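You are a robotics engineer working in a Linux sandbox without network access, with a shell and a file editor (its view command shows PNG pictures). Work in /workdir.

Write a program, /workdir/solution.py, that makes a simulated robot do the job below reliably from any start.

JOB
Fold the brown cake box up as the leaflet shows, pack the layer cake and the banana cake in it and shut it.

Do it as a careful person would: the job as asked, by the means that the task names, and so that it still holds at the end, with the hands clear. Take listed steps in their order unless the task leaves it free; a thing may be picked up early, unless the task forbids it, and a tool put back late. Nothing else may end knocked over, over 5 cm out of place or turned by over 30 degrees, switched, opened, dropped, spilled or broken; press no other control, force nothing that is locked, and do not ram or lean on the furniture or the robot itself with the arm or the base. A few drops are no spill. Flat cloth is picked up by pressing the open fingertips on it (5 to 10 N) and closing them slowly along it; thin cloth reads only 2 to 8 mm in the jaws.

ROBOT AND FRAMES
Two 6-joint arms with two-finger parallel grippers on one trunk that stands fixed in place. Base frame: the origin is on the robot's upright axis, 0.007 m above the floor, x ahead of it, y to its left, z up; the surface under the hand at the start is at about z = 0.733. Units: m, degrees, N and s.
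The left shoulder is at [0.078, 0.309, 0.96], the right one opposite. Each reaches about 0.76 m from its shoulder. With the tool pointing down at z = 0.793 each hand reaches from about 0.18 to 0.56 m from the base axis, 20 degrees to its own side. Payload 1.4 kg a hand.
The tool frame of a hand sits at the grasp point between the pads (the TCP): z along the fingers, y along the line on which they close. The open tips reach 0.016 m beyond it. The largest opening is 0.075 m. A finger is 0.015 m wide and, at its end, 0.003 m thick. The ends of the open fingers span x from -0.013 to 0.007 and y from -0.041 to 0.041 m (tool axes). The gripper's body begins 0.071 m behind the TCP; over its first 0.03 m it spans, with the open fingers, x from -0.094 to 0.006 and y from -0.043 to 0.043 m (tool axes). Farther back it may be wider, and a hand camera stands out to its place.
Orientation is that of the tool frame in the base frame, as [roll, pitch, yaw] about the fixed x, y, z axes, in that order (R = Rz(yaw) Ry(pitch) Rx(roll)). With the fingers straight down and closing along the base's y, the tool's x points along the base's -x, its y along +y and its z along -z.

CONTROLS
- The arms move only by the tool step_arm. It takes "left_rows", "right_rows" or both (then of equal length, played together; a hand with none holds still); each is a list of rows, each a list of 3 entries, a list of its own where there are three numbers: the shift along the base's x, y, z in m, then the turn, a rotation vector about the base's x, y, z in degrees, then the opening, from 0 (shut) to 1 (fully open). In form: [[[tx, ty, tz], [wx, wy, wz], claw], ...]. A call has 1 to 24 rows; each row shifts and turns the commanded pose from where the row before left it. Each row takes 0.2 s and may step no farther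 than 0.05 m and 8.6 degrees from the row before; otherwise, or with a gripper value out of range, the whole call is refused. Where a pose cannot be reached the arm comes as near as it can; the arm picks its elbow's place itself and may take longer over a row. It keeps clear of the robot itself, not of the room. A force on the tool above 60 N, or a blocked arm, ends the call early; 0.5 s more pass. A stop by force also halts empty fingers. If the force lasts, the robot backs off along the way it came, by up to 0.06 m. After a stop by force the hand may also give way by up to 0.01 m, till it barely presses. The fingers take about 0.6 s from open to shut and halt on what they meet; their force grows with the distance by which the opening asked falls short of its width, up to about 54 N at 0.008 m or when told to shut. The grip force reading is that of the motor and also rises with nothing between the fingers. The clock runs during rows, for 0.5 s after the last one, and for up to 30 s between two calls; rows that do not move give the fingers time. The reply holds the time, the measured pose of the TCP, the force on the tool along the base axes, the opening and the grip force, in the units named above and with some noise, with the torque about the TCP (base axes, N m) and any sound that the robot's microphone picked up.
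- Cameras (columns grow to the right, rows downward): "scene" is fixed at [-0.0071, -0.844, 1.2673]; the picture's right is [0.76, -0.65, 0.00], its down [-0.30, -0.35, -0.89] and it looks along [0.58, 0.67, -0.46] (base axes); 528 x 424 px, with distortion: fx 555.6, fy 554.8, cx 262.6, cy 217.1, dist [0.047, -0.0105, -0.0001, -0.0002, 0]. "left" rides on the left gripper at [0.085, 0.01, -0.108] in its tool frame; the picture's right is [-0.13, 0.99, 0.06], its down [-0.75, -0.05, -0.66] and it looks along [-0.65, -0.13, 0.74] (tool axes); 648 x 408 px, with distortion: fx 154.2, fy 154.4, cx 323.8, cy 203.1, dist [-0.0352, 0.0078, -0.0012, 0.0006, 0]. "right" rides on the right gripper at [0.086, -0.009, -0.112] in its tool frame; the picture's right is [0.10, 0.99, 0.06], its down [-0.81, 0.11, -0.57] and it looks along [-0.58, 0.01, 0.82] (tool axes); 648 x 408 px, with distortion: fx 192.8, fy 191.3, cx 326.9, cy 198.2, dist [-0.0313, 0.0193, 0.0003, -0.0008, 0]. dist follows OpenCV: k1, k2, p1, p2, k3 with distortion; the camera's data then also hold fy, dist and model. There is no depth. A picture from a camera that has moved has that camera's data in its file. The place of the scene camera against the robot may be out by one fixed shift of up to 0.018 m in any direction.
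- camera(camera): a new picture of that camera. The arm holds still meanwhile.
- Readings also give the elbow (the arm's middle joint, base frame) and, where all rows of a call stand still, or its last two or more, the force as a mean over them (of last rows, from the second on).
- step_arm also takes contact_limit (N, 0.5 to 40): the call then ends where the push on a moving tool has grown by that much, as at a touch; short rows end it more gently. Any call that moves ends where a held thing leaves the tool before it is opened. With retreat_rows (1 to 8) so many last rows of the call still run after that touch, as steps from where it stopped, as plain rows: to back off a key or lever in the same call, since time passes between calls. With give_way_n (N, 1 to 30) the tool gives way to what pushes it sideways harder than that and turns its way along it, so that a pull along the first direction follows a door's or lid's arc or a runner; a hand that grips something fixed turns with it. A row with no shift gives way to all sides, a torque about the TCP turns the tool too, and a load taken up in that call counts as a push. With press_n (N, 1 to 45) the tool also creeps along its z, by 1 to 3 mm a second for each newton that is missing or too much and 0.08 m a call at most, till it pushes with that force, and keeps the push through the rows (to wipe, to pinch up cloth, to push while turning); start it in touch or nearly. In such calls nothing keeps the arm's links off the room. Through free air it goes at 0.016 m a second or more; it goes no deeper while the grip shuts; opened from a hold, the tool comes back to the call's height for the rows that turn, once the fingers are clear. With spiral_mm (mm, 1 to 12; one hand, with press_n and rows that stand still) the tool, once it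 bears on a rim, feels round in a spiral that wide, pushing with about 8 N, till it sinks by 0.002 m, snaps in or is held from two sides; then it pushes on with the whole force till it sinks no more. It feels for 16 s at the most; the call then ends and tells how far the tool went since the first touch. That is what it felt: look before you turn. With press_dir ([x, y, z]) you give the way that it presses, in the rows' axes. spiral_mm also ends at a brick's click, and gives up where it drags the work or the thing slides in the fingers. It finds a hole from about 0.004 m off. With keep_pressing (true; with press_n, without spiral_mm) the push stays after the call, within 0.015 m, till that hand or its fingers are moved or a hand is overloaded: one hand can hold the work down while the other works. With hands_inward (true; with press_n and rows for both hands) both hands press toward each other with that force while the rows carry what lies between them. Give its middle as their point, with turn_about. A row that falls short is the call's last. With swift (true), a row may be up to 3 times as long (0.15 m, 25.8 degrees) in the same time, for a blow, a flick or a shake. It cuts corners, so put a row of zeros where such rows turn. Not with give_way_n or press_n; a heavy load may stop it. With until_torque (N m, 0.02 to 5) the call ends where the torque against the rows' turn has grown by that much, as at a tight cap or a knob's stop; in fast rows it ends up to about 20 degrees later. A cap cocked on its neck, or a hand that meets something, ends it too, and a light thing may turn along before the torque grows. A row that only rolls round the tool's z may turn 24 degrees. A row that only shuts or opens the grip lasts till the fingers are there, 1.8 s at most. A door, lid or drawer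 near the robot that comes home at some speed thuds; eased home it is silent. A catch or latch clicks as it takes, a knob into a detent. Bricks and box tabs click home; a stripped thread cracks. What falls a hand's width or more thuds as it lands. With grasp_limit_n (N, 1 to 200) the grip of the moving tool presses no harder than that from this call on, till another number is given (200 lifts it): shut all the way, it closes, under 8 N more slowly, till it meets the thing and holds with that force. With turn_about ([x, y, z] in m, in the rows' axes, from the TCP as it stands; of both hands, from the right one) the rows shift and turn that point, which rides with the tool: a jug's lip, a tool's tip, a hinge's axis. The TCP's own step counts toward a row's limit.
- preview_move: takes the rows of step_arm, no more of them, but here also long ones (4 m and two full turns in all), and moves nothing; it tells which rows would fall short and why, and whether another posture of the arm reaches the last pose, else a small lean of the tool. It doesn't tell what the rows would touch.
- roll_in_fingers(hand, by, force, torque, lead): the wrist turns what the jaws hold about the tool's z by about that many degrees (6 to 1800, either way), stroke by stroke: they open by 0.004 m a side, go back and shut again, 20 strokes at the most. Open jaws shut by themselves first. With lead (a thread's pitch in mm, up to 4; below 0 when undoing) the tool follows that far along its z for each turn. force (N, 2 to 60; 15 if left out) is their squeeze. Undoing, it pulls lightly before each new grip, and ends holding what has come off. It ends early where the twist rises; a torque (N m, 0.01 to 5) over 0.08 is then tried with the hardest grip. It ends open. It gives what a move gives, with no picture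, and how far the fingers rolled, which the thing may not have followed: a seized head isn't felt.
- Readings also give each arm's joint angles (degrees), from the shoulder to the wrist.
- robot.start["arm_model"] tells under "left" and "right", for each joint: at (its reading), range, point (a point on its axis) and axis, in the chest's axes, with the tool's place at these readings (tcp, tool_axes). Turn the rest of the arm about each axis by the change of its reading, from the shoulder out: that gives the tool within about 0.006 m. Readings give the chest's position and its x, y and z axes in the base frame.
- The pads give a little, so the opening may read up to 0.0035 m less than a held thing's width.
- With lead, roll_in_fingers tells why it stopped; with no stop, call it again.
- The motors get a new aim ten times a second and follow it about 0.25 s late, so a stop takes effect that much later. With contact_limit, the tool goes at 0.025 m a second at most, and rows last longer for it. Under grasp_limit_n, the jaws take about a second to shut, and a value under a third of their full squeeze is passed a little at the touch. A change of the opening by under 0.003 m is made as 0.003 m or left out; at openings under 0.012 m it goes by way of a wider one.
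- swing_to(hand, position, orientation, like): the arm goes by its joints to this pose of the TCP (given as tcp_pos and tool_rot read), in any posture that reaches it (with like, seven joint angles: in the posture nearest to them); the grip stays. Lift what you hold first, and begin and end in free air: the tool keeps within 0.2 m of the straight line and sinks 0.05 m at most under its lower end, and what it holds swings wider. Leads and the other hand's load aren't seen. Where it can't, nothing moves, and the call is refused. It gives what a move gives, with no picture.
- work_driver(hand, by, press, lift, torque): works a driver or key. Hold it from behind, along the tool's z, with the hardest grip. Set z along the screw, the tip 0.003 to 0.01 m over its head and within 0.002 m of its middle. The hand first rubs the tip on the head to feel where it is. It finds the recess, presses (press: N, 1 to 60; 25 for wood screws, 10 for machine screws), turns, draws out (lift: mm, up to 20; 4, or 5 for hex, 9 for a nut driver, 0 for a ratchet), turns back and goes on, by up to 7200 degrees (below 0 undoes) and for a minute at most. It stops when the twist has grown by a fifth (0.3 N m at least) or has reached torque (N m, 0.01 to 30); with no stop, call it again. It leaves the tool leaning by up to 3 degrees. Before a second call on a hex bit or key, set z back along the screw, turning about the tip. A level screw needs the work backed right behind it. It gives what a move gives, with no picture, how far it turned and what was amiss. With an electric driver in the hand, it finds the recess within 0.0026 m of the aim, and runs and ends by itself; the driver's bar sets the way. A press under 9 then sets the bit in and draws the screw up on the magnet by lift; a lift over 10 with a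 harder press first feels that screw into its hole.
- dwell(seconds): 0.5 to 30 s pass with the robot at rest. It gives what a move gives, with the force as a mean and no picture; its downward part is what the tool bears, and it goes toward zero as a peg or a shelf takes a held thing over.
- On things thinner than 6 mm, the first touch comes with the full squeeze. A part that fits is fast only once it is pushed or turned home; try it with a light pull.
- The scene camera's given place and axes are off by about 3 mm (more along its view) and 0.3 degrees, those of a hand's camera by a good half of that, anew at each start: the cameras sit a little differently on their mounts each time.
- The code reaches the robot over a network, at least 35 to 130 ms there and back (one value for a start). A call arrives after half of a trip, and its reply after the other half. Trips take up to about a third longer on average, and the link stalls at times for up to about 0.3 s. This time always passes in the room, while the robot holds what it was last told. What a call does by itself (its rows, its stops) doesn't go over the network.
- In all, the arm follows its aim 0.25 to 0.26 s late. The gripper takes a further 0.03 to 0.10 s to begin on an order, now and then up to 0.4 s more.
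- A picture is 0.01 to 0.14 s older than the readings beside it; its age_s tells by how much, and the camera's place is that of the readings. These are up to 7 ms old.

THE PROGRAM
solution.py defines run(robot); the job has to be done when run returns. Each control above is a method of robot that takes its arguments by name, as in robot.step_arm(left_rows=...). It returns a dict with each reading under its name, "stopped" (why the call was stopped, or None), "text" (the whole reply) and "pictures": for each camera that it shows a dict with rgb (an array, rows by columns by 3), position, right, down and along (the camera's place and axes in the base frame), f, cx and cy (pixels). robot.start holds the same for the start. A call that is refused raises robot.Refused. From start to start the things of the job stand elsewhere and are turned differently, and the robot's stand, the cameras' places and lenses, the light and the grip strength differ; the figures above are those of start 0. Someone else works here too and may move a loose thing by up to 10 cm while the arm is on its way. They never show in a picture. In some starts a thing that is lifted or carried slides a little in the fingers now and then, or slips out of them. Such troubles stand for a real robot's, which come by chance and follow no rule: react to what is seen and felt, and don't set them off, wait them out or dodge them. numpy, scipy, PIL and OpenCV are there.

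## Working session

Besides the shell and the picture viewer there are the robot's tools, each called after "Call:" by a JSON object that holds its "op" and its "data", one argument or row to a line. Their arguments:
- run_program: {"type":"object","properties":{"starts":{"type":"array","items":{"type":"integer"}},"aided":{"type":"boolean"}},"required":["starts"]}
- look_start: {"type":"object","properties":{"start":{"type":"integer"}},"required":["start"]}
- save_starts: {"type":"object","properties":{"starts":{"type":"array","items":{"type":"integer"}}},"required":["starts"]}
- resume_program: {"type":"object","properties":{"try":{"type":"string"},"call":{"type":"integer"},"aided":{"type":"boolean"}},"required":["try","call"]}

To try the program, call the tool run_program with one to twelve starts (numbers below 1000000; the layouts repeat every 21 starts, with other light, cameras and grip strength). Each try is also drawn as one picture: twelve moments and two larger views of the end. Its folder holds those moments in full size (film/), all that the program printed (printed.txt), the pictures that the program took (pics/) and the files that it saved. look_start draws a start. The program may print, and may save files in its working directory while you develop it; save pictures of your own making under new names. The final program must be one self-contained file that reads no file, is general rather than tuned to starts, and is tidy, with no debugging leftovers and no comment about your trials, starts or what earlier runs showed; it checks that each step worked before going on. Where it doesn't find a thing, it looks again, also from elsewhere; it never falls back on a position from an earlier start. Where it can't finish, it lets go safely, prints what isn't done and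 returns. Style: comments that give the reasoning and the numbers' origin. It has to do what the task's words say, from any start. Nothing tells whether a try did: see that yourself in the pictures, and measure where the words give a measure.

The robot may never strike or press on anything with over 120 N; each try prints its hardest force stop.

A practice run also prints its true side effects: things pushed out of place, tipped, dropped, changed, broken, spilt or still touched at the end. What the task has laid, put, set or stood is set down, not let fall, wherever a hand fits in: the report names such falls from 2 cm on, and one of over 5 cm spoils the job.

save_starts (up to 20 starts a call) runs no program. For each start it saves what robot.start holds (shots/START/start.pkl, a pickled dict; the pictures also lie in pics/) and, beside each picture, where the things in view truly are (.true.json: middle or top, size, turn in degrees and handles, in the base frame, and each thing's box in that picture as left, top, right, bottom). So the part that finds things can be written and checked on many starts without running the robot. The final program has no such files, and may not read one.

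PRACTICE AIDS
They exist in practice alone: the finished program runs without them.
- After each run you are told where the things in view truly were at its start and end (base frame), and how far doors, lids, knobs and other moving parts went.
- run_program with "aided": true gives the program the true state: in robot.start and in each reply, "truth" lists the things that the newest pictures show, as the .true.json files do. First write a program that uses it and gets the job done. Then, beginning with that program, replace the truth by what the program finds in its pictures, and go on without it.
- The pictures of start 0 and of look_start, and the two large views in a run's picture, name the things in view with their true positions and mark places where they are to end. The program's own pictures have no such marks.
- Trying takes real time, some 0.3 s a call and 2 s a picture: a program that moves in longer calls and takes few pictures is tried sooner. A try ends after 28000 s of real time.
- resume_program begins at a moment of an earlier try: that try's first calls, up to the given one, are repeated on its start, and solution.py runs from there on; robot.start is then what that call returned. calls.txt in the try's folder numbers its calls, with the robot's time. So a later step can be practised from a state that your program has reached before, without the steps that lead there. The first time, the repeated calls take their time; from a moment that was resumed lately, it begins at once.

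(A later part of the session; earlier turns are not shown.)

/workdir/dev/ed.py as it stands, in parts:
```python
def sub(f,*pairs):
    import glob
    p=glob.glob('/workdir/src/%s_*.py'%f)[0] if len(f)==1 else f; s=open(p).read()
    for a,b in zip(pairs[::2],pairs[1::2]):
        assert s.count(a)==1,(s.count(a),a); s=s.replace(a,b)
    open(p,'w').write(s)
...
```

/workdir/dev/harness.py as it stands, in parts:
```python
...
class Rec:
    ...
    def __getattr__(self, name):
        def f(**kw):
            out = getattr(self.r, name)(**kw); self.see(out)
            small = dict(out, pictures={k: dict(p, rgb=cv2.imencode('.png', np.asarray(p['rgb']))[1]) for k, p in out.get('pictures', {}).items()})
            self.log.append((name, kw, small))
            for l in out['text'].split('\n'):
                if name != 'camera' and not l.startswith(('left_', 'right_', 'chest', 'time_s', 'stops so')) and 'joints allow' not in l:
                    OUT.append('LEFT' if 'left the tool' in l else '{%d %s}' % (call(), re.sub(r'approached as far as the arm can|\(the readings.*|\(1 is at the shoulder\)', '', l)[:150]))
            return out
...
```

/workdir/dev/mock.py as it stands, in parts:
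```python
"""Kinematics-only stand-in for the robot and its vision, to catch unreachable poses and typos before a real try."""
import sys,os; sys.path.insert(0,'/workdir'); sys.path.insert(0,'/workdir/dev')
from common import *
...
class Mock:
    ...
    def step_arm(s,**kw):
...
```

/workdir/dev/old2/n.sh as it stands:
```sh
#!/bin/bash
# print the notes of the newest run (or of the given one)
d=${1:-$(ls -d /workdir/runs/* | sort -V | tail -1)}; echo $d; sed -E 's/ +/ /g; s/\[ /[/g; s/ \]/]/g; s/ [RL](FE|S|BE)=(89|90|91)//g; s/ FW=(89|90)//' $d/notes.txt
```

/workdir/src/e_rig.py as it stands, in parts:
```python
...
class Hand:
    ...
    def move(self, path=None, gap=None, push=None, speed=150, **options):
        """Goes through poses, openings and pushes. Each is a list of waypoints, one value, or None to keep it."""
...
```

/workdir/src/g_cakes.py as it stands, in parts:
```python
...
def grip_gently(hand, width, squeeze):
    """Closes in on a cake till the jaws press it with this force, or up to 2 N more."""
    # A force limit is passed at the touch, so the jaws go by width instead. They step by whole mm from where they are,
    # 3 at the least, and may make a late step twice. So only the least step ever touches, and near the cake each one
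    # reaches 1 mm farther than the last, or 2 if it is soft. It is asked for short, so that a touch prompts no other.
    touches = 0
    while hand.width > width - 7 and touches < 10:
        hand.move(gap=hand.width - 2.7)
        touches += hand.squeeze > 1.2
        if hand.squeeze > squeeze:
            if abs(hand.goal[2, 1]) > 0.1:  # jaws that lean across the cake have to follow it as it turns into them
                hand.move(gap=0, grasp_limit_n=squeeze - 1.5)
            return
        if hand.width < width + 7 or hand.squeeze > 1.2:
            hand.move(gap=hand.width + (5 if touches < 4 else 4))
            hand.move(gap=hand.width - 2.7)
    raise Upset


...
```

```bash
cd /workdir; cat src/f_fold.py
```

```text
# ---------------------------------------------------------------- folding

# Fingers that point down reach about 480 from their arm's foot, less than the blank spans. So the box is slid between
# spots: out where a near crease is well on the table, in for the far ones, and midway between the arms for the front.
NEAR_SPOT, FAR_SPOT, FRONT_SPOT, LID_SPOT = (450, -170), (418, -230), (410, -20), (458, 0)


def find_box(rig):
    views = [View(name, rig.reply["pictures"][name], rig.reply) for name in ("scene", "right", "left")]
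    for i in tries(4, "the flat box is not to be seen clearly"):
        if belief := find_blank(views):
            rig.belief = belief
            if calibrate(rig):
                return
        for hand in rig.hands:
            point = np.array([400, (-250, -120, -380)[i % 3] + 350 * (hand is rig.left), 0.0])
            hand.overlook(point, hand.facing(point), 200)
        views = [rig.view(name) for name in ("scene", "right", "left")]


def calibrate(rig):
    """Each hand pictures the blank in postures that move every joint, which pins its errors down. Gives whether it did."""
    def learn(camera):
        fit, (share,) = rig.belief.fitted([rig.view(camera)], WIDE)
        rig.belief = fit if share > FITS else rig.belief
        return share > FITS

    postures = [(0, -10, 0, 150, 60), (75, -5, 25, 90, 40), (50, -25, -25, 120, 50), (0, -30, 0, 110, 20),
                (-75, -5, -25, 90, 40), (-50, -25, 25, 80, 80), (0, 15, 0, 80, 100)]
    for hand in rig.hands:
        hand.goal = hand.tool
    rig.right.rest()
    watched = learn("scene")
    for hand in rig.hands:
        fits = 0
        for yaw, pitch, roll, height, back in postures:
            point = rig.belief.place[:3] + (0, 90 * SIDE[hand.name], height)
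            poses = [pose(hand.facing(point, yaw, pitch, roll), point + d * hand.facing(point)[:, 0]) for d in range(back, 400, 10)]
            hand.move(next((T for T in poses if hand.room(T) > 4), max(poses, key=hand.room)), speed=200)
            fits += learn(hand.name)
        hand.rest()
        if fits < 4:
            return False
    # Had the blank been moved meanwhile, its move would have gone into the arms' errors.
    if watched and not learn("scene"):
        return False
    rig.belief.freeze()
    return True


class Crease:
    """A hand at a crease that lies on the table, with its jaws closing across it.

    Places are `out` from the crease and `z` above it; `tilt` leans the fingertips outward. The inner finger stands on
    the fixed side and pins the blank, while the outer finger works the panel.
    """

    def __init__(self, hand, name, along, length):
        self.hand, self.rig, self.length, self.span = hand, hand.rig, length, min(JAWS, length + 22)
        _, at, axis, _ = PANELS[name]
        self.frame = pose(np.column_stack([np.cross(EZ, axis), -axis, EZ]), at + np.abs(axis) * along)
        self.room, self.way = max((hand.room(*[self.pose(tilt, out, 0, TIP, way) for tilt in (0, 28) for out in (-20, 20)]), way)
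                                  for way in (1, -1))

    def pose(self, tilt, out, z, at=TIP, way=None):
        R = aim((sind(tilt), 0, -cosd(tilt)), (way or self.way) * EX)
        return self.rig.belief.box @ self.frame @ placed(R, np.array([out, 0, z]), at)

    def inner(self, tilt, out, z, gap):
        return self.pose(tilt, out, z, fingertip(-self.way, gap))

    def outer(self, tilt, out, z, gap, up=0):
        return self.pose(tilt, out, z, fingertip(self.way, gap, up))

    def look(self, out):
        """Low angles show best from beyond the panel's edge, upright ones from inside. The camera is 85 beside the tool."""
        T = self.pose(0, out, 0) @ shift(-45, 0, 0)
        return self.rig.look(self.hand, *apply(inv(self.rig.belief.box), T[:3, 3])[:2], T[:3, :3])

    def straddle(self):
        """Brings the outer finger down beside the panel's edge. The tilt is the card's thickness over the open jaws."""
        self.hand.travel(self.outer(-2.3, self.length + 4, 6, self.span), self.span)
        self.hand.settle()

    def stroke(self, seconds):
        """Lifts a flat panel, which has nothing to grip: the outer finger takes its edge by friction and rocks up."""
        hand, length, span = self.hand, self.length, self.span
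        self.straddle()
        hand.contact = fingertip(-self.way, span - 25)
        hand.move(self.outer(-2.3, length + 4, 0, span), push=[NONE, -32 * EZ])
        hand.contact = fingertip(-self.way, span - 7)
        hand.move(self.inner(-2.3, length + 7 - span, 3, span - 6), 0, grasp_limit_n=16)  # under 13 N the edge slips
        gap = max(hand.width, length)
        hand.move([self.inner(tilt, length - gap, 3, gap) for tilt in np.linspace(5, 28, 5)])
        self.rig.dwell(seconds)
        # The jaws open before the push ends, or the panel would spring the blank away.
        hand.gap = width = max(hand.width, 40)
        out = length - gap
        hand.move([self.inner(28, out, 3, width), self.inner(28, out, 3, width + 5), self.inner(28, out + 4, 5, JAWS), self.inner(28, out + 10, 45, JAWS)],
                  [width + 3, width + 6, JAWS, JAWS], [-25 * EZ, -14 * EZ, NONE, NONE], grasp_limit_n=200)

    def stand_up(self, angle):
        """Levers a lifted panel upright between the closing jaws."""
        hand, length = self.hand, self.length
        self.straddle()
        hand.move(self.outer(0, length * cosd(angle) + 1, 3, length + 6), length + 6, -6 * EZ)
        up = length * sind(angle) - 3  # where the edge meets the outer finger, and stays
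        angles = np.linspace(angle, 90, 12)
        gaps = list((up * cosd(angles) + CARD) / sind(angles))
        hand.move([self.outer(0, length * cosd(a) + CARD / 2 * sind(a), length * sind(a), gap, up) for a, gap in zip(angles, gaps)],
                  gaps, [(a / 20 - 7) * EZ for a in angles], speed=60)

    def bend(self, held, seconds):
        """Shuts the jaws on a standing panel and turns it about its crease."""
        hand = self.hand
        hand.move(gap=0)
        out, _, z = apply(inv(self.rig.belief.box @ self.frame) @ hand.tool, TIP)
        arc = [self.pose(tilt, out - z * sind(tilt), z * cosd(tilt)) for tilt in np.linspace(0, held - 90, int(held - 80) // 9)]
        hand.move(arc, push=-2.5 * EZ)  # enough to keep the crease on the table
        self.rig.dwell(seconds)
        hand.move(arc[-2::-1])
        hand.move(self.inner(0, out, z, 40), 40, NONE, speed=20)  # slowly, as the jaws follow late

    def press_over(self, angle, held, force):
        """Folds a standing panel far over and holds it there, so that it springs back less."""
        # The farther in the inner finger stands, the longer the outer one's lever can be at a tilt of 28 degrees.
        hand, pin = self.hand, min(60, JAWS - 9 - self.length * cosd(angle))
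        lever, inward = 0.49 * pin, -(self.rig.belief.box @ self.frame)[:3, 0]

        def pinned(tilt, gap):
            return self.inner(tilt, -pin, 3, gap), gap

        def folded(a):
            reach = pin + lever * cosd(a) + CARD / 2 * sind(a), lever * sind(a) - CARD / 2 * (1 + cosd(a))
            return pinned(bearing(*reach), np.hypot(*reach))

        hand.travel(self.inner(0, -pin, 8, JAWS), JAWS)
        hand.settle()
        hand.contact = fingertip(-self.way, 50)
        hand.move(*pinned(0, JAWS), push=[NONE, -22 * EZ])
        hand.move(*map(list, zip(*[pinned(0, gap) for gap in np.linspace(JAWS, pin + 4, 5)[1:]])))
        hand.contact = fingertip(-self.way, 30)
        path = [pinned(tilt, pin * cosd(tilt) + 2) for tilt in (7, 14, 21)] + [folded(a) for a in np.linspace(120, held, 5)]
        hand.move(*map(list, zip(*path[:-1])))
        hand.contact = TIP
        hand.move(*path[-1], force * (0.12 * inward - EZ))  # straight down, the finger would slide off the slope
        self.rig.dwell(8)
        hand.move(*map(list, zip(*path[::-1], pinned(0, 60))), -22 * EZ)
        hand.move(push=NONE)


def fold_up(rig, name, places, length, least, spot=None, force=25):
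    """Folds a flat panel till it rests at `least` degrees or more, choosing each move by the angle that it has.
    The box is kept on its spot meanwhile: under slick pads it creeps, and the table's edge is near."""
    # Card held for 8 s springs back to 0.64 of the angle, less 7 degrees; under load the hand falls 4 degrees short.
    hand, held = rig.right, (least + 2 + 7) / 0.64 + 4

    def handiest():
        return max((Crease(hand, name, along, length) for along in places), key=lambda crease: min(crease.room, 3.5))

    def measured():
        for _ in range(2):
            low = rig.belief.folds[name] < 45
            if low == (handiest().look(100 if low else -80)[name] < 45):
                break
            rig.belief.expect(name, None, 15)
        return rig.belief.folds[name]

    levered = False
    for _ in tries(12, f"the {name} does not stay up"):
        if (angle := measured()) >= least:
            return
        if spot:
            slide_box(rig, spot)
        crease, levered = handiest(), 21 < angle < 48 and not (levered and angle < 30)
        with attempt(hand):
            if angle < 30 and not levered:
                rig.belief.expect(name, angle + 10, 10)
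                crease.stroke(1)
            elif levered:
                rig.belief.expect(name, 60, 20)
                crease.stand_up(angle - 4)  # a finger that expects the edge too high comes down on top of it
                crease.bend(118, 3)
            elif held < 156 and hand.room(crease.pose(held - 90, -20, 10)) > 3:  # farther over, the hand meets the base
                rig.belief.expect(name, 86, 12)
                hand.travel(crease.pose(0, 0, 24), JAWS)
                crease.bend(held, 8)
                held += 2
            else:
                rig.belief.expect(name, 88, 12)
                crease.press_over(angle, held + 4, force)
                held = min(168, held + 2)
        for ear in (child for child in CREASES if PANELS[child][0] == name):
            rig.belief.expect(ear, None, 8)  # the table bends the ears back while their side rises


def slide_box(rig, spot):
    """Slides the box square to the robot onto a spot, by its upright near side."""
    hand, target = rig.right, lying(*spot, rig.belief.place[2], 0)
    for _ in tries(5, "the box does not slide into reach"):
        start = rig.belief.box
        if norm(rig.belief.place[:2] - spot) < 12 and abs(rig.belief.place[3]) < 4:
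            return

        def grip(way):
            return placed(aim(-EZ, way * EX), np.array([-HALF_U, -20, 14]))

        G = grip(hand.way_round(lambda way: [start @ grip(way), target @ grip(way)]))
        with attempt(hand):
            hand.travel(start @ G, JAWS)
            hand.move(gap=0)
            hand.move([blend(start, target, t) @ shift(0, 0, 3) @ G for t in (0.25, 0.5, 0.75, 1)], speed=80)
            hand.move(push=hand.needed(4))
            hand.move(gap=60, push=NONE)
            rig.belief.place[[0, 1, 3]] = *spot, 0
        rig.look(hand, 0, -40)


def hold(hand, u, v, force):
    """Pins the blank with shut fingers that lean away from the other hand."""
    side = SIDE[hand.name]
    hand.travel(hand.rig.at((0.2, -0.7 * side, -1), side * EX, (u, v, 17)), 0)
    hand.move(shift(0, 0, -12) @ hand.goal, push=-2 * EZ, speed=15)  # stiff fingers on card make a hard knock
    hand.move(push=-force * EZ)


def fold_ear(hand, name):
    """Grips an ear from above and swings it far enough in to spring back square."""
    rig, su, sv = hand.rig, 1 if "far" in name else -1, 1 if "front" in name else -1
    held = 149 if "front" in name else 154  # a front ear past square would be in the inner wall's way

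    def grip(angle, way, radius=47, outward=0):
        along = np.array([-su * sind(angle), sv * cosd(angle), 0])
        across = np.cross(along, EZ)
        return rig.at(-EZ, way * across, (su * HALF_U, sv * EAR_V, 32) + radius * along + su * sv * outward * across)

    for _ in tries(3, f"the {name} cannot be gripped"):
        rig.belief.expect(name, None, 10)
        start = max(0, rig.look(hand, 30 * su, 130 * sv)[name]) + 15
        way = hand.way_round(lambda way: [grip(angle, way) for angle in (start, 80, held)])
        with attempt(hand):
            # Seen edge-on, an ear hardly shows, so the jaws gather it from as far as 40 degrees outward.
            hand.travel(grip(start, way, 40, 16), JAWS)
            hand.move([grip(start, way, 40, 8), grip(start, way, 40), grip(start, way)], [50, 25, 10])
            hand.move(gap=0)
            if not 1 < hand.width < 7:
                raise Upset
            hand.move([grip(angle, way) for angle in np.linspace(start, held, 18)], push=-3 * EZ)
            rig.dwell(6)
            hand.move([grip(angle, way) for angle in np.linspace(held, 90, 8)], push=NONE)
            hand.move(gap=25)
            return rig.belief.expect(name, 90, 2)


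def fold_sides(rig):
    """The near side is finished last: while it still leans out, the hand that bends the far one has room above it."""
    side = (0, -55, 55), 53.4
    fold_up(rig, "near side", *side, 48)
    slide_box(rig, FAR_SPOT)
    fold_up(rig, "far side", *side, 84, FAR_SPOT)
    slide_box(rig, NEAR_SPOT)
    fold_up(rig, "near side", *side, 84, NEAR_SPOT, force=38)


def fold_ears(rig):
    slide_box(rig, FAR_SPOT)
    rig.right.rest()
    hold(rig.left, 0, 175, 15)
    for name in ("far back ear", "near back ear"):
        fold_ear(rig.right, name)
    rig.right.rest()
    make_room(rig)
    slide_box(rig, FRONT_SPOT)
    hold(rig.right, 0, -200, 15)
    for name in ("far front ear", "near front ear"):
        fold_ear(rig.left, name)


class Front:
    """The left hand at the front wall. `curl` is the sum of the two creases of the narrow top."""

    def __init__(self, rig):
        self.rig, self.hand = rig, rig.left
        self.top = Crease(rig.left, "top", -10, 58.7)  # the edge between the two tabs

    @property
    def locked(self):
        """The proof is a click from each of the two tabs."""
        return self.rig.heard.count("click") >= 2

    def pose(self, tilt, v, z, finger):
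        return self.rig.at((0, -sind(tilt), -cosd(tilt)), self.top.way * EY, (-5, v, z), finger)

    @staticmethod
    def inner_wall(front, curl, r):
        """The v and z of a point on the inner wall's outer face, r from its crease."""
        return outside("inner", 0, INNER_V + r, front=front, top=curl / 2, inner=curl / 2)[1:]

    def swing_up(self, curl):
        """Slips the fingers under the lifted inner wall and pushes it up; the front wall follows till it meets the ears."""
        hand = self.hand
        hand.travel(self.pose(58, 212, 30, TIP), 0)
        hand.move(self.pose(58, 202, 4, TIP))
        hand.settle()
        hand.move([self.pose(58, v, 1, TIP) for v in (198, 183)], push=-1.5 * EZ, speed=50)
        for front, r, tilt, gap in ((5, 40, 56, 0), (12, 37, 52, 0), (20, 35, 48, 0), (30, 33, 42, 0), (40, 32, 36, 0), (50, 32, 32, 40),
                                    (60, 32, 32, 75), (70, 32, 32, 75), (80, 32, 32, 75), (88, 32, 32, 75), (90, 32, 32, 75)):
            push, hand.contact = hand.needed(14), fingertip(-self.top.way, gap)
            hand.move(self.pose(tilt, *self.inner_wall(front, curl + (85 - curl) * front / 90, r), hand.contact), gap, push, speed=60)

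    def push_up(self):
        """Pushes a front wall that has sprung half open back against the ears, with the outer finger."""
        finger = fingertip(self.top.way, JAWS)
        self.hand.travel(self.pose(45, 150, 24, finger), JAWS, 120)
        self.hand.contact = finger
        for v in (120, 100, 88, 83):
            self.hand.move(self.pose(45, v, 24, finger), push=self.hand.needed(14), speed=60)

    def roll_in(self, curl):
        """The outer finger backs the front wall while the inner one rolls the inner wall down and squeezes its tabs home."""
        hand, back = self.hand, HALF_V + CARD / 2
        # First it presses right beside the narrow top. That sinks the ears, and sets the crease that later springs the
        # tabs down; pressed farther out, the inner wall might do all the bending.
        for tilt, gap, down in ((40, 52, 0), (48, 42, 0), (48, 30, 8), (48, 30, 16)):
            push, hand.contact = hand.needed(10) * (1, 1, 0), fingertip(self.top.way, gap)
            hand.move(self.pose(tilt, back, 28, hand.contact), gap, push - down * EZ, speed=40)
        self.rig.dwell(6)
        for angle, r in ((105, 35), (120, 38), (135, 42), (145, 46), (152, 47), (152, 47)):
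            v, z = self.inner_wall(90, max(angle, min(curl, 152)), r)
            reach = back - v, max(0, z - 28)
            push, hand.contact = hand.needed(14), fingertip(self.top.way, np.hypot(*reach))
            hand.move(self.pose(bearing(*reach), back, min(z, 28), hand.contact), np.hypot(*reach), push, speed=40)
        # The tabs rub along the base and have to lift the inner wall by their length. So the squeeze acts at the very
        # bottom, and rocking the jaws keeps their friction from holding the wall down.
        for z in (12, 3, 3):
            hand.move(self.pose(0, back, z, fingertip(self.top.way, 33)), 33, hand.needed(25))
        for _ in range(4):
            self.squeeze(4, 200)
            if not self.locked and hand.width < 3 * CARD + 2:
                # The tabs stand over their slots, and the slipping pads drag them down.
                self.squeeze(20, 14)
                hand.move(push=-30 * EZ)
            hand.move(gap=hand.width + 5, push=NONE, grasp_limit_n=200)
            if self.locked:
                break
        hand.move(gap=JAWS)

    def squeeze(self, z, force):
        """Takes both walls between the fingertips at a height, and rocks them."""
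        hand, poses = self.hand, [self.pose(tilt, HALF_V + CARD / 2, z, fingertip(self.top.way, 12)) for tilt in (8, 0)]
        hand.move(gap=23, push=NONE, grasp_limit_n=200)
        hand.move(poses[1])
        for _ in range(3):
            if abs(hand.miss[2]) > 4:
                hand.move(push=hand.needed(12))
        hand.move(gap=0, grasp_limit_n=force)
        hand.move(poses, push=-2 * EZ, speed=30)
        self.rig.dwell(2)

    def press_top(self):
        """Presses on the top, for tabs that stand over their slots. Set askew, the fingers' ends span its width."""
        T = self.rig.at(-EZ, self.top.way * (EX + EY), (-5, 78, WALL))
        self.hand.travel(shift(0, 0, 12) @ T, 0)
        self.hand.settle()
        self.hand.move(T, push=[-2 * EZ, -18 * EZ], speed=20)
        self.hand.move(push=NONE)


def fold_front(rig):
    work, rig.heard = Front(rig), ""
    for _ in tries(10, "the front wall does not lock"):
        if rig.belief.folds["front"] < 20:
            folds = work.top.look(90)
        else:
            rig.right.rest()
            folds = rig.look(rig.left, -30, 70)
        curl = folds["top"] + folds["inner"]
        with attempt(rig.left, rig.right):
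            if not rig.right.push.any() or norm(apply(inv(rig.belief.box) @ rig.right.tool, TIP)) > 50:
                rig.left.rest()
                hold(rig.right, 0, -20, 22)
            if folds["front"] < 20 and curl < 10:
                rig.belief.expect("top", folds["top"] + 4, 6)
                work.top.stroke(4)
                continue
            for name, sigma in (("front", 20), ("top", 12), ("inner", 20)):
                rig.belief.expect(name, 90, sigma)
            work.swing_up(curl) if folds["front"] < 20 else work.push_up()
            rig.right.move(push=-14 * EZ)
            work.roll_in(curl)
            if not work.locked:
                work.press_top()
        if work.locked:
            break
    for name, angle in (("front", 89.5), ("top", 82), ("inner", 97.5)):  # where the slots hold the inner wall
        rig.belief.expect(name, angle, 0.5)
    rig.left.rest()


def fold_wings_and_flap(rig):
    # The wings must lean in a little to pass inside the sides. The flap is left short of square: its spring against
    # the front wall is all that keeps the lid shut.
    for end, spot in (("far", FRONT_SPOT), ("near", LID_SPOT)):
        rig.belief.expect(end + " side", None, 3)
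        rig.look(rig.right, 0, -40)
        slide_box(rig, spot)
        fold_up(rig, end + " wing", [-228], 45.2, max(92, rig.belief.folds[end + " side"] + 3), spot)
    fold_up(rig, "flap", [0], 45.8, 48, LID_SPOT)
```

```bash
cd /workdir; cat src/h_lid.py; cat dev/s.py dev/n.sh; cat > /tmp/sol18.py <<'E'
def run(robot):
    r = robot.start
    print(r['left_grip_width'], r['left_grip_force'], r['left_tcp_pos'], r['left_tool_rot'])
    for i in range(14):
        w = r['left_grip_width']*1000
        d = (-2.7, 5, -2.7)[i%3] 
        r = robot.step_arm(left_rows=[[[0,0,0],[0,0,0],(w+d)/75]])
        print(d, r['left_grip_width'], r['left_grip_force'])
E
cp /tmp/sol18.py solution.py
```

```text
# ---------------------------------------------------------------- the lid

def hold_front(rig):
    """The left hand holds the front wall lightly, or the box would tip or slide when its lid is pushed."""
    rig.left.travel(rig.at((0.35, 0, -1), EY, (-25, 78, 32)), 30)
    rig.left.settle(2)
    rig.left.move(gap=7)


def from_behind(rig, tilt, point):
    """The right hand's pose with its shut fingers on a point, leaning back by `tilt`."""
    return rig.at((0.3, sind(tilt), -cosd(tilt)), EY, point)


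def on_lid(rig, back, lid, r, gap=0):
    """The right hand's pose on the lid's outer face, r from its hinge."""
    return from_behind(rig, np.interp(back, (60, 90), (58, 50)), outside("lid", -10, LID_V - r, 1.5 + gap, back=back, lid=lid))


def push_lid(rig, stations):
    """Leads the lid through stations of (back wall's angle, lid's angle, fingertip's distance from the hinge)."""
    for a, b in zip(stations, stations[1:]):
        rig.right.move([on_lid(rig, *between) for between in np.linspace(a, b, 3)[1:]], push=rig.right.needed(6), speed=100)
        if norm(rig.right.miss) > 25:
            raise Upset


def lift_by_flap(rig, flap):
    """Lifts the lid by its flap as far as the two arms leave room; it springs back to a gap that takes a finger."""
    hand = rig.right

    def grip(way, back, lid, flap):
        frame = rig.belief.box @ panel_frames(dict(back=back, lid=lid, flap=flap))["flap"]
        return frame @ placed(aim((0.35, 1, 0), way * EZ), np.array([0, FLAP_V - 22, 0]))

    stations = [(0, 0, flap), (0, 0, 100), (7, 5, 100), (12, 10, 100), (18, 17, 100), (25, 21, 100)]
    way = hand.way_round(lambda way: [grip(way, *station) for station in stations])
    hand.travel(grip(way, *stations[0]), 40)
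    hand.move(gap=0)
    hand.move([grip(way, *station) for station in stations], speed=100)
    rig.dwell(4)
    hand.move(grip(way, 12, 5, 75))
    hand.move(gap=50)
    hand.move(hand.goal @ shift(0, 0, -30))


# The back wall and the lid give alike at first; then the wall stands against the ears and the lid alone turns.
RISING = [(14, 11, 135), (25, 18, 135), (42, 15, 135), (60, 12, 135), (80, 12, 135), (90, 20, 135)]


def stand_back_wall(rig, back, lid):
    """Gets the right hand's fingers under the lid and pushes it up till the back wall stands."""
    hand = rig.right
    if back + lid < 20:
        hand.travel(from_behind(rig, 58, (-10, FLAP_V - 48, 25)), 0, 120)
        hand.move(from_behind(rig, 58, (-10, FLAP_V - 23, 6)))
        hand.settle(2)
        hand.move(from_behind(rig, 58, (-10, FLAP_V + 15, 6)), speed=80)
    else:
        hand.travel(shift(*-70 * rig.belief.box[:3, 1]) @ on_lid(rig, back, lid, 135), 0, 240)
        hand.move(on_lid(rig, back, lid, 135, 2), speed=100)
    push_lid(rig, [(back, lid, 135)] + [station for station in RISING[:-1] if station[0] > back + 5] + [(90, max(lid, 20), 135)])
    rig.dwell(4)


def look_at_lid(rig):
    """The lid's angle shows by where its end is over the table, so the right hand looks from high above that."""
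    rig.left.rest()
    rig.right.move(rig.right.raised(rig.right.goal, 240))
    folds = rig.look(rig.right, 40, -170, rot(EY, -10) @ DOWN, 270)
    rig.right.travel(from_behind(rig, 30, (-40, -420, 150)), height=240)
    return folds


def raise_lid(rig):
    for _ in tries(5, "the lid does not come up"):
        folds = rig.belief.folds
        if folds["back"] > 30:
            return
        with attempt(rig.right, rig.left):
            if rig.left.gap > 10:
                hold_front(rig)
            if outside("lid", 0, FLAP_V, **folds)[2] < 12:
                rig.belief.expect("back", 6, 5)
                rig.belief.expect("flap", None, 5)
                lift_by_flap(rig, folds["flap"])
                rig.look(rig.right, 0, -280)
                continue
            rig.belief.expect("back", 42, 15)
            rig.belief.expect("lid", 6, 3)
            stand_back_wall(rig, folds["back"], folds["lid"])
            rig.right.move([on_lid(rig, back, 5, 135) for back in (75, 60, 45)], push=NONE, speed=100)
            rig.right.move(shift(*-90 * rig.belief.box[:3, 1]) @ rig.right.goal)
            rig.left.move(gap=30)
        look_at_lid(rig)


def on_top(lid, gap=0):
    return outside("lid", 10, FLAP_V + 42, gap, back=90, lid=lid)


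def over_lid(rig, lid, tilt, gap):
    return rig.at((0.25, -sind(tilt), -cosd(tilt)), (0, cosd(tilt), -sind(tilt)), on_top(lid), fingertip(-1, gap))


def tuck_flap(rig, lid, flap):
    """The left hand forks over the lid's corner, bends the flap in past square and leads it down behind the front wall."""
    left, right = rig.hands

    def fork(lid, flap):
        a, b = on_top(lid, 4), outside("flap", 10, FLAP_V - 30, back=90, lid=lid, flap=flap)
        return rig.at(np.cross(unit(b - a), EX) + 0.2 * EX, b - a, (a + b) / 2), norm(b - a)

    T, gap = fork(lid - 2, flap)
    left.move(before_front(rig, 140, 50))
    left.move(before_front(rig, 140, 130))
    left.move(T @ shift(0, 0, -25), gap)
    left.settle(3)
    left.move(T, speed=50)
    # The left hand now pushes the box backward, so the right one leaves the lid and backs the box instead.
    right.move([on_lid(rig, 90, lid, 70, 30), on_lid(rig, 90, lid, -20, 35), from_behind(rig, 50, (10, -110, 40))], push=NONE)
    right.move(from_behind(rig, 50, (10, -84, 40)), speed=50)
    for angle, flap in ((57, 80), (56, 95), (55, 110), (55, 118), (55, 118), (62, 116), (68, 114), (73, 112), (77, 108), (80, 104)):
        T, gap = fork(max(angle, lid - 5), flap)
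        right.move(push=right.needed(8))
        left.contact = fingertip(1, gap)
        left.move(T, gap, left.needed(8), speed=50)
    # The lid would spring up again, so the finger on it presses on while the other one lets the flap onto the wall.
    press_lid(rig, [(81, 22, 52), (83, 10, 54), (85, 2, 70)])
    right.move(push=NONE)


def press_lid(rig, stations):
    """One finger presses the lid through stations of (angle, hand's lean, opening) and on down till it is flush.
    By then the hand leans so that the other finger can't land on the front wall."""
    left = rig.left
    for angle, tilt, gap in stations + [(angle, -8, 70) for angle in (87, 89, 90, 90)]:
        push, left.contact = left.needed(14) * (0.3, 0.3, 1), fingertip(-1, gap)
        left.move(over_lid(rig, angle, tilt, gap), gap, push, speed=50)
    rig.dwell(6)
    left.move(shift(0, 0, 90) @ left.goal, push=NONE)


def before_front(rig, v, z):
    return rig.at((0.2, -1, -0.7), EY, (-10, v, z))


def shut(rig):
    left, right = rig.hands
    for _ in tries(4, "the lid does not stay shut"):
        folds = look_at_lid(rig)
        ajar = 180 - folds["back"] - folds["lid"]
        if ajar < 3:
            return
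        for name, sigma in (("back", 15), ("lid", 20), ("flap", 14)):
            rig.belief.expect(name, 90, sigma)
        with attempt(left, right):
            if ajar < 12:  # so low, the flap can only be inside
                left.travel(over_lid(rig, 86 - ajar, -8, 70), 70, 100)
                press_lid(rig, [(90 - ajar, -8, 70)])
                continue
            if folds["lid"] < 30:
                hold_front(rig)
                stand_back_wall(rig, folds["back"], folds["lid"])
                left.move(gap=30)
                left.move(shift(0, 0, 35) @ left.goal)
                left.move([shift(*50 * rig.belief.box[:3, 1]) @ left.goal, before_front(rig, 120, 45)])
            else:
                left.travel(before_front(rig, 150, 45), 30)
            left.move(before_front(rig, 85, 42), speed=60)
            if folds["lid"] >= 30:
                stand_back_wall(rig, folds["back"], folds["lid"])
            push_lid(rig, [(90, max(folds["lid"], lid), r) for lid, r in ((20, 135), (33, 110), (48, 85), (60, 85))])
            tuck_flap(rig, max(folds["lid"], 60), folds["flap"])
            right.move(from_behind(rig, 50, (10, -200, 60)))
"""s.py RUN...: what was unusual in these runs, in short"""
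import sys,glob,re
for d in [d for r in sys.argv[1:] for d in sorted(glob.glob('/workdir/runs/%s*'%r))]:
    t=re.sub(r'\s+',' ',open(d+'/notes.txt').read()); o=[]
    for m in re.finditer(r'cal [\d,]* off \S+|UPSET\(.*?\)|LIMIT\(.*?\)|\{.*?\}|<.*?>|FAILED.{0,45}|EXC.{0,200}|(stroke|bend|press_over|roll_in|push_up|tuck_flap|lift_by_flap|carry_cake): ((?:\w+=-?\d+ |\w{3}\d+,\S+ )*)',t):
        s=m[0]
        if s[0]=='<':
            w=s[1:-1].split()
            if w[1]=='no' or w[1]=='FAIL': o.append(s); continue
            if w[1] in('lay','ban'):
                if 0<int(w[2][1:])<50: o.append(s)
                continue
            sh=list(map(int,w[1].split(','))); e=[abs(int(x)) for x in w[2].split(',')]
            if len(sh)>2 or sh[0]<75 or 4<max(e)<200: o.append(s)
        elif s[0]=='{': o.append('click' if 'click, click' in s else s[:110])
        elif s.startswith('cal'): o.append('cal%d %s'%(min(map(int,s.split()[1].split(','))),s.split()[3]))
        elif m[1]: a=re.search(r'=(-?\d+)',m[2]); o.append({'stroke':'s','bend':'U','press_over':'P'}[m[1]]+(a[1] if a else '-') if m[1] in('stroke','bend','press_over') else m[1][:4]+':'+m[2].strip())
    end=dict(re.findall(r'(\w+)=(-?\d+)',t))
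    print('==',d.split('/')[-1],*o,'|',re.findall(r'#\d',t)[-1:],*['%s%s'%kv for kv in end.items()])
#!/bin/bash
# n.sh RUN...: the notes of these runs
for r in "$@"; do d=$(ls -d /workdir/runs/$r*); echo "== ${d##*/}"; sed -E 's/ +/ /g' $d/notes.txt; done
```

Call:
{"op": "resume_program", "data": {
  "try": "064_start18",
  "call": 150,
  "aided": true
}}

```text
start 18: the program crashed; ended at 173 s after 2 calls; force stops 0; side effects: none; picture: runs/065_start18/film.png
truly, at the start (base frame, m): brown cake box middle [0.482, -0.217, 0.748], turned -156.0 degrees; layer cake middle [0.657, 0.047, 0.762], turned -26.0 degrees; brown cake box inside top [0.483, -0.219, 0.749], turned -156.0 degrees; banana cake middle [0.5, 0.139, 0.762], turned -86.0 degrees; brown cake box right front ear middle [0.33, -0.168, 0.748], turned to -0.0 degrees (shut 90.0, open 0.0); brown cake box right side middle [0.375, -0.266, 0.748], turned to 0.0 degrees (shut 90.0, open 0.0); brown cake box front wall middle [0.437, -0.119, 0.748], turned to -0.0 degrees (shut 90.0, open 0.0); brown cake box wall top middle [0.425, -0.092, 0.748], turned to -0.0 degrees (shut 90.0, open 0.0); brown cake box right back ear middle [0.419, -0.364, 0.748], turned to 0.0 degrees (shut 90.0, open 0.0); brown cake box inner wall middle [0.413, -0.065, 0.748], turned to -0.0 degrees (shut 90.0, open 0.0); brown cake box back wall middle [0.527, -0.316, 0.748], turned to -0.0 degrees (shut 90.0, open 0.0); brown cake box left front ear middle [0.545, -0.071, 0.748], turned to -0.0 degrees (shut 90.0, open 0.0); brown cake box left side middle [0.59, -0.168, 0.748], turned to 0.0 degrees (shut 90.0, open 0.0); brown cake box right lid wing middle [0.473, -0.457, 0.748], turned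 to 0.0 degrees (shut 90.0, open 0.0); brown cake box lid middle [0.57, -0.41, 0.748], turned to 0.0 degrees (shut 90.0, open 0.0); brown cake box left back ear middle [0.634, -0.266, 0.748], turned to 0.0 degrees (shut 90.0, open 0.0)
truly, at the end (base frame, m): brown cake box middle [0.482, -0.217, 0.748], turned -156.0 degrees; layer cake middle [0.628, 0.213, 0.762], turned -34.0 degrees; brown cake box inside top [0.483, -0.219, 0.749], turned -156.0 degrees; banana cake middle [0.5, 0.139, 0.762], turned -86.0 degrees; brown cake box right back ear middle [0.419, -0.364, 0.748], turned to 0.0 degrees (shut 90.0, open 0.0); brown cake box left front ear middle [0.545, -0.071, 0.748], turned to -0.0 degrees (shut 90.0, open 0.0); brown cake box inner wall middle [0.413, -0.065, 0.748], turned to -0.0 degrees (shut 90.0, open 0.0); brown cake box right side middle [0.375, -0.266, 0.748], turned to 0.0 degrees (shut 90.0, open 0.0); brown cake box right lid wing middle [0.473, -0.457, 0.748], turned to 0.0 degrees (shut 90.0, open 0.0); brown cake box wall top middle [0.425, -0.092, 0.748], turned to -0.0 degrees (shut 90.0, open 0.0); brown cake box front wall middle [0.437, -0.119, 0.748], turned to -0.0 degrees (shut 90.0, open 0.0); brown cake box back wall middle [0.527, -0.316, 0.748], turned to -0.0 degrees (shut 90.0, open 0.0); brown cake box right front ear middle [0.33, -0.168, 0.748], turned to -0.0 degrees (shut 90.0, open 0.0); brown cake box lid middle [0.57, -0.41, 0.748], turned to 0.0 degrees (shut 90.0, open 0.0); brown cake box left side middle [0.59, -0.168, 0.748], turned to 0.0 degrees (shut 90.0, open 0.0); brown cake box lid flap middle [0.61, -0.499, 0.748], turned to 0.0 degrees (shut 90.0, open 0.0)
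truly, parts that move: brown cake box right front ear turns from 90 (shut) to 0 (open) degrees: -0 at the start, -0 to -0 on the way, -0 at the end; brown cake box right side turns from 90 (shut) to 0 (open) degrees: 0 at the start, 0 to 0 on the way, 0 at the end; brown cake box front wall turns from 90 (shut) to 0 (open) degrees: -0 at the start, -0 to -0 on the way, -0 at the end; brown cake box wall top turns from 90 (shut) to 0 (open) degrees: -0 at the start, -0 to -0 on the way, -0 at the end; brown cake box right back ear turns from 90 (shut) to 0 (open) degrees: 0 at the start, 0 to 0 on the way, 0 at the end; brown cake box inner wall turns from 90 (shut) to 0 (open) degrees: -0 at the start, -0 to -0 on the way, -0 at the end; brown cake box back wall turns from 90 (shut) to 0 (open) degrees: -0 at the start, -0 to -0 on the way, -0 at the end; brown cake box left front ear turns from 90 (shut) to 0 (open) degrees: -0 at the start, -0 to -0 on the way, -0 at the end
0.0744 0.1 [0.4981, 0.1466, 0.7663] [-178.2, 30.3, 91.7]
-2.7 0.0744 0.1
Traceback (most recent call last):
  File "solution.py", line 7, in run
    r = robot.step_arm(left_rows=[[[0,0,0],[0,0,0],(w+d)/75]])
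Refused: 1.0586666666666666 is not a number from 0 to 1
```

```bash
cd /workdir; cat > solution.py <<'E'
def run(robot):
    r = robot.start
    r = robot.step_arm(left_rows=[[[0,0,0.04],[0,0,0],71.7/75]]*2)
    def go(g):
        r = robot.step_arm(left_rows=[[[0,0,0],[0,0,0],min(1,g/75)]])
        return round(r['left_grip_width']*1000,1)
    w = r['left_grip_width']*1000
    o=[w]
    for d in [-2.7,-2.7,-2.9,-3.0,-3.2]+[-2.7]*12+[5,-2.7,-2.7]*3:
        w=go(w+d); o.append((d,w))
    print(o)
    for g0 in (72, 71.5, 70):
        o=[go(75),go(75),go(g0)]; w=o[-1]
        for d in [-2.7]*3:
            w=go(w+d); o.append((d,w))
        print(g0,o)
E
```

```text
(no output)
```

Call:
{"op": "resume_program", "data": {
  "try": "064_start18",
  "call": 150
}}

```text
start 18: the program ran to its end; ended at 220 s after 45 calls; force stops 0; side effects: none; picture: runs/066_start18/film.png
truly, at the start (base frame, m): brown cake box middle [0.482, -0.217, 0.748], turned -156.0 degrees; layer cake middle [0.657, 0.047, 0.762], turned -26.0 degrees; brown cake box inside top [0.483, -0.219, 0.749], turned -156.0 degrees; banana cake middle [0.5, 0.139, 0.762], turned -86.0 degrees; brown cake box right front ear middle [0.33, -0.168, 0.748], turned to -0.0 degrees (shut 90.0, open 0.0); brown cake box right side middle [0.375, -0.266, 0.748], turned to 0.0 degrees (shut 90.0, open 0.0); brown cake box front wall middle [0.437, -0.119, 0.748], turned to -0.0 degrees (shut 90.0, open 0.0); brown cake box wall top middle [0.425, -0.092, 0.748], turned to -0.0 degrees (shut 90.0, open 0.0); brown cake box right back ear middle [0.419, -0.364, 0.748], turned to 0.0 degrees (shut 90.0, open 0.0); brown cake box inner wall middle [0.413, -0.065, 0.748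], turned to -0.0 degrees (shut 90.0, open 0.0); brown cake box back wall middle [0.527, -0.316, 0.748], turned to -0.0 degrees (shut 90.0, open 0.0); brown cake box left front ear middle [0.545, -0.071, 0.748], turned to -0.0 degrees (shut 90.0, open 0.0); brown cake box left side middle [0.59, -0.168, 0.748], turned to 0.0 degrees (shut 90.0, open 0.0); brown cake box right lid wing middle [0.473, -0.457, 0.748], turned to 0.0 degrees (shut 90.0, open 0.0); brown cake box lid middle [0.57, -0.41, 0.748], turned to 0.0 degrees (shut 90.0, open 0.0); brown cake box left back ear middle [0.634, -0.266, 0.748], turned to 0.0 degrees (shut 90.0, open 0.0)
truly, at the end (base frame, m): brown cake box middle [0.482, -0.217, 0.748], turned -156.0 degrees; layer cake middle [0.628, 0.213, 0.762], turned -34.0 degrees; brown cake box inside top [0.483, -0.219, 0.749], turned -156.0 degrees; banana cake middle [0.5, 0.139, 0.762], turned -86.0 degrees; brown cake box right back ear middle [0.419, -0.364, 0.748], turned to 0.0 degrees (shut 90.0, open 0.0); brown cake box right side middle [0.375, -0.266, 0.748], turned to 0.0 degrees (shut 90.0, open 0.0); brown cake box right lid wing middle [0.473, -0.457, 0.748], turned to 0.0 degrees (shut 90.0, open 0.0); brown cake box left front ear middle [0.545, -0.071, 0.748], turned to -0.0 degrees (shut 90.0, open 0.0); brown cake box inner wall middle [0.413, -0.065, 0.748], turned to -0.0 degrees (shut 90.0, open 0.0); brown cake box wall top middle [0.425, -0.092, 0.748], turned to -0.0 degrees (shut 90.0, open 0.0); brown cake box front wall middle [0.437, -0.119, 0.748], turned to -0.0 degrees (shut 90.0, open 0.0); brown cake box back wall middle [0.527, -0.316, 0.748], turned to -0.0 degrees (shut 90.0, open 0.0); brown cake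 box right front ear middle [0.33, -0.168, 0.748], turned to -0.0 degrees (shut 90.0, open 0.0); brown cake box lid middle [0.57, -0.41, 0.748], turned to 0.0 degrees (shut 90.0, open 0.0); brown cake box left side middle [0.59, -0.168, 0.748], turned to 0.0 degrees (shut 90.0, open 0.0); brown cake box lid flap middle [0.61, -0.499, 0.748], turned to 0.0 degrees (shut 90.0, open 0.0)
truly, parts that move: brown cake box right front ear turns from 90 (shut) to 0 (open) degrees: -0 at the start, -0 to -0 on the way, -0 at the end; brown cake box right side turns from 90 (shut) to 0 (open) degrees: 0 at the start, 0 to 0 on the way, 0 at the end; brown cake box front wall turns from 90 (shut) to 0 (open) degrees: -0 at the start, -0 to -0 on the way, -0 at the end; brown cake box wall top turns from 90 (shut) to 0 (open) degrees: -0 at the start, -0 to -0 on the way, -0 at the end; brown cake box right back ear turns from 90 (shut) to 0 (open) degrees: 0 at the start, 0 to 0 on the way, 0 at the end; brown cake box inner wall turns from 90 (shut) to 0 (open) degrees: -0 at the start, -0 to -0 on the way, -0 at the end; brown cake box back wall turns from 90 (shut) to 0 (open) degrees: -0 at the start, -0 to -0 on the way, -0 at the end; brown cake box left front ear turns from 90 (shut) to 0 (open) degrees: -0 at the start, -0 to -0 on the way, -0 at the end
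[74.39999999999999, (-2.7, 74.4), (-2.7, 74.4), (-2.9, 71.6), (-3.0, 68.4), (-3.2, 65.6), (-2.7, 62.4), (-2.7, 59.6), (-2.7, 56.4), (-2.7, 53.6), (-2.7, 50.4), (-2.7, 47.6), (-2.7, 44.4), (-2.7, 41.6), (-2.7, 38.4), (-2.7, 35.6), (-2.7, 32.4), (-2.7, 29.6), (5, 34.4), (-2.7, 31.6), (-2.7, 28.4), (5, 33.6), (-2.7, 30.4), (-2.7, 27.6), (5, 32.4), (-2.7, 29.6), (-2.7, 26.4)]
72 [75.0, 75.0, 72.0, (-2.7, 69.0), (-2.7, 66.0), (-2.7, 63.0)]
71.5 [75.0, 75.0, 71.0, (-2.7, 68.0), (-2.7, 65.0), (-2.7, 62.0)]
70 [75.0, 75.0, 70.0, (-2.7, 67.0), (-2.7, 64.0), (-2.7, 61.0)]
```

```bash
cd /workdir/dev; python3 - <<'E'
import sys; sys.path.insert(0,'/workdir/dev')
from ed import *
sub('g', """    touches = 0
    while hand.width > width - 7 and touches < 10:
        hand.move(gap=hand.width - 2.7)
        touches += hand.squeeze > 1.2
        if hand.squeeze > squeeze:""", """    touches = 0
    for _ in range(40):
        hand.move(gap=min(hand.width - 2.7, hand.gap - 0.2))  # an order that is the same as the last is ignored
        touches += hand.squeeze > 1.2
        if hand.width < width - 7 or touches > 10:
            break
        if hand.squeeze > squeeze:""")
E
sed -i 's/^        def f(\*\*kw):$/        def f(**kw):\n            if len(self.log) > 2500: raise RuntimeError("too many calls")/' harness.py; grep -n "too many" harness.py; for r in 6 14 15 16 17; do ./py s.py 064_start$r; done; cat ed.py py; ls
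```

```text
14:            if len(self.log) > 2500: raise RuntimeError("too many calls")
== 064_start6 cal94 -3,-2,2,0 <39 no ban> <41 no ban> <44 no ban> carr:lay609,132,754,0 <101 no ban> <103 no ban> <106 no ban> s11 s21 U- s25 U62 s11 s20 s26 U63 U85 P80 P86 <326 97,95 2,-5,0 nbe~1> <375 no ban> <377 no ban> <380 no ban> s86 s0 click roll:TO=82 IN=97 s16 s24 U64 P103 s- s- s16 s26 U65 P98 s15 U- s27 U65 {817 right hand out of reach, : row 14 (row 14: the arm would meet the other arm; short by 0.004 m and 1.0 deg lift:LI=3 FL=65 <876 lay q39 8,-5,0> <892 lay q36 4,-5,-2> <900 74,99 0,-1,0> <904 no lay> <909 lay q34 9,-5,0> <924 lay q19 16,-10,2> <951 lay q11 14,-9,4> | ['#6'] ns90 fs90 ffe90 fbe87 nfe90 nbe90 TO82 IN97 FR91 fw103 nw98 FL65 LI6 BA41
== 064_start14 cal90 0,4,0,0 <39 no lay> <41 no lay> <44 no lay> <47 no lay> carr:ban600,124,758,0 <104 no lay> <106 no lay> <109 no lay> <121 no lay> <123 no lay> <126 no lay> <129 no lay> <131 no lay> | ['#0']
== 064_start15 cal84 -1,4,2,0 <39 no lay> <41 no lay> <44 no lay> carr:ban599,127,751,0 <89 no lay> <91 no lay> <94 no lay> <97 no lay> carr:lay603,231,751,0 s15 s26 U66 s16 s26 U64 U87 P86 s87 click roll:FR=90 TO=82 IN=98 box431,-26,738,0 s18 s30 U66 P100 s18 U- U66 P98 s17 U62 lift:LI=5 FL=62 <660 68,65 1,8,-1 FL~66> {664 right hand out of reach, : row 14 (row 14: the arm would meet the other arm; short by 0.003 m and 1.0 deg lift:LI=10 FL=62 <671 70,64 1,11,0 BA~3 FL~72> {675 right hand out of reach, : row 13 (row 13: the arm would meet the other arm; short by 0.01 m and 3.0 degr lift:LI=12 FL=62 <682 71,64 1,9,0 BA~3 FL~73> {686 right hand out of reach, : row 13 (row 13: the arm would meet the other arm; short by 0.009 m and 3.0 deg lift:LI=14 FL=62 <693 72,64 2,9,0 BA~3 FL~76> {697 right hand out of reach, : row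 13 (row 13: the arm would meet the other arm; short by 0.008 m and 3.0 deg lift:LI=19 FL=62 <704 FAIL 61,55,60,54,58,59,57 2,9,0 BA~6 FL~76> <707 68,61 0,6,0 BA~4 FL~76> | ['#5'] ns90 fs90 ffe89 fbe83 nfe89 nbe90 TO82 IN98 FR90 fw100 nw98 FL62 LI19 BA5
== 064_start16 cal44 13,-3,-1,-1 <39 no lay> <41 no lay> <44 no lay> <47 no lay> <49 no lay> | ['#0']
== 064_start17 cal42 -9,4,1,0 <39 no lay> carr:ban693,276,748,0 carr:ban623,121,748,0 <170 no lay> <172 no lay> carr:lay600,226,748,0 s15 s24 U66 s14 s20 s28 U65 U86 P83 P86 s83 s83 roll:nfe=88 ffe=86 FR=53 TO=36 IN=73 {639 left hand out of reach, : row 6 (row 6: the arm would meet the other arm; short by 0.001 m and 7.0 degree {641 left hand out of reach, : row 1 (row 1: the arm would meet the other arm; short by 0.01 m and 0.0 degrees {642 left hand out of reach, : row 1 (row 1: the arm would meet the other arm; short by 0.007 m and 2.0 degree {643 left hand out of reach, : row 1 (row 1: the arm would meet the other arm; short by 0.008 m and 2.0 degree {644 left hand out of reach, : row 1 (row 1: the arm would meet the other arm; short by 0.007 m and 2.0 degree {645 left hand out of reach, : row 1 (row 1: the arm would meet the other arm; short by 0.006 m and 0.0 degree {646 the right forearm leant on something, up to 6 N} {647 right hand out of reach, : row 6 (row 6: the arm would meet the other arm; short by 0.014 m and 2.0 degre {648 right hand out of reach, : row 1 (row 1: the arm would meet the other arm; short by 0.026 m and 0.0 degre | ['#3'] ns87 fs86 ffe86 fbe89 nfe88 nbe90 TO36 IN73 FR53
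def sub(f,*pairs):
    import glob
    p=glob.glob('/workdir/src/%s_*.py'%f)[0] if len(f)==1 else f; s=open(p).read()
    for a,b in zip(pairs[::2],pairs[1::2]):
        assert s.count(a)==1,(s.count(a),a); s=s.replace(a,b)
    open(p,'w').write(s)
def span(f,a,b,new):
    import glob
    p=glob.glob('/workdir/src/%s_*.py'%f)[0]; s=open(p).read(); assert s.count(a)==1,a; i=s.index(a); j=s.index(b,i+1) if b else len(s)
    open(p,'w').write(s[:i]+new+s[j:])
#!/bin/bash
# py FILE: runs a scratch script with the dev helpers on its path
cd /workdir/dev; OMP_NUM_THREADS=1 PYTHONPATH=/workdir/dev:$PYTHONPATH python3 "$@"
b.sh
ck.py
ckpt.py
common.py
ed.py
harness.py
ld.py
lg.py
mock.py
mocks.sh
mont.py
n.sh
old
old2
ov.py
ov2.py
pic.py
py
s.py
st.py
t_boxed.py
t_cake.py
t_cal.py
t_col.py
t_err.py
t_find.py
t_g3.py
t_g4.py
t_g5.py
t_g6.py
t_g7.py
t_g8.py
t_grasp.py
t_grip.py
t_grip2.py
t_shape.py
t_sig.py
t_survey.py
t_top.py
t_track.py
t_x.py
tab.py
top.py
tr.py
trb.py
x.py
```

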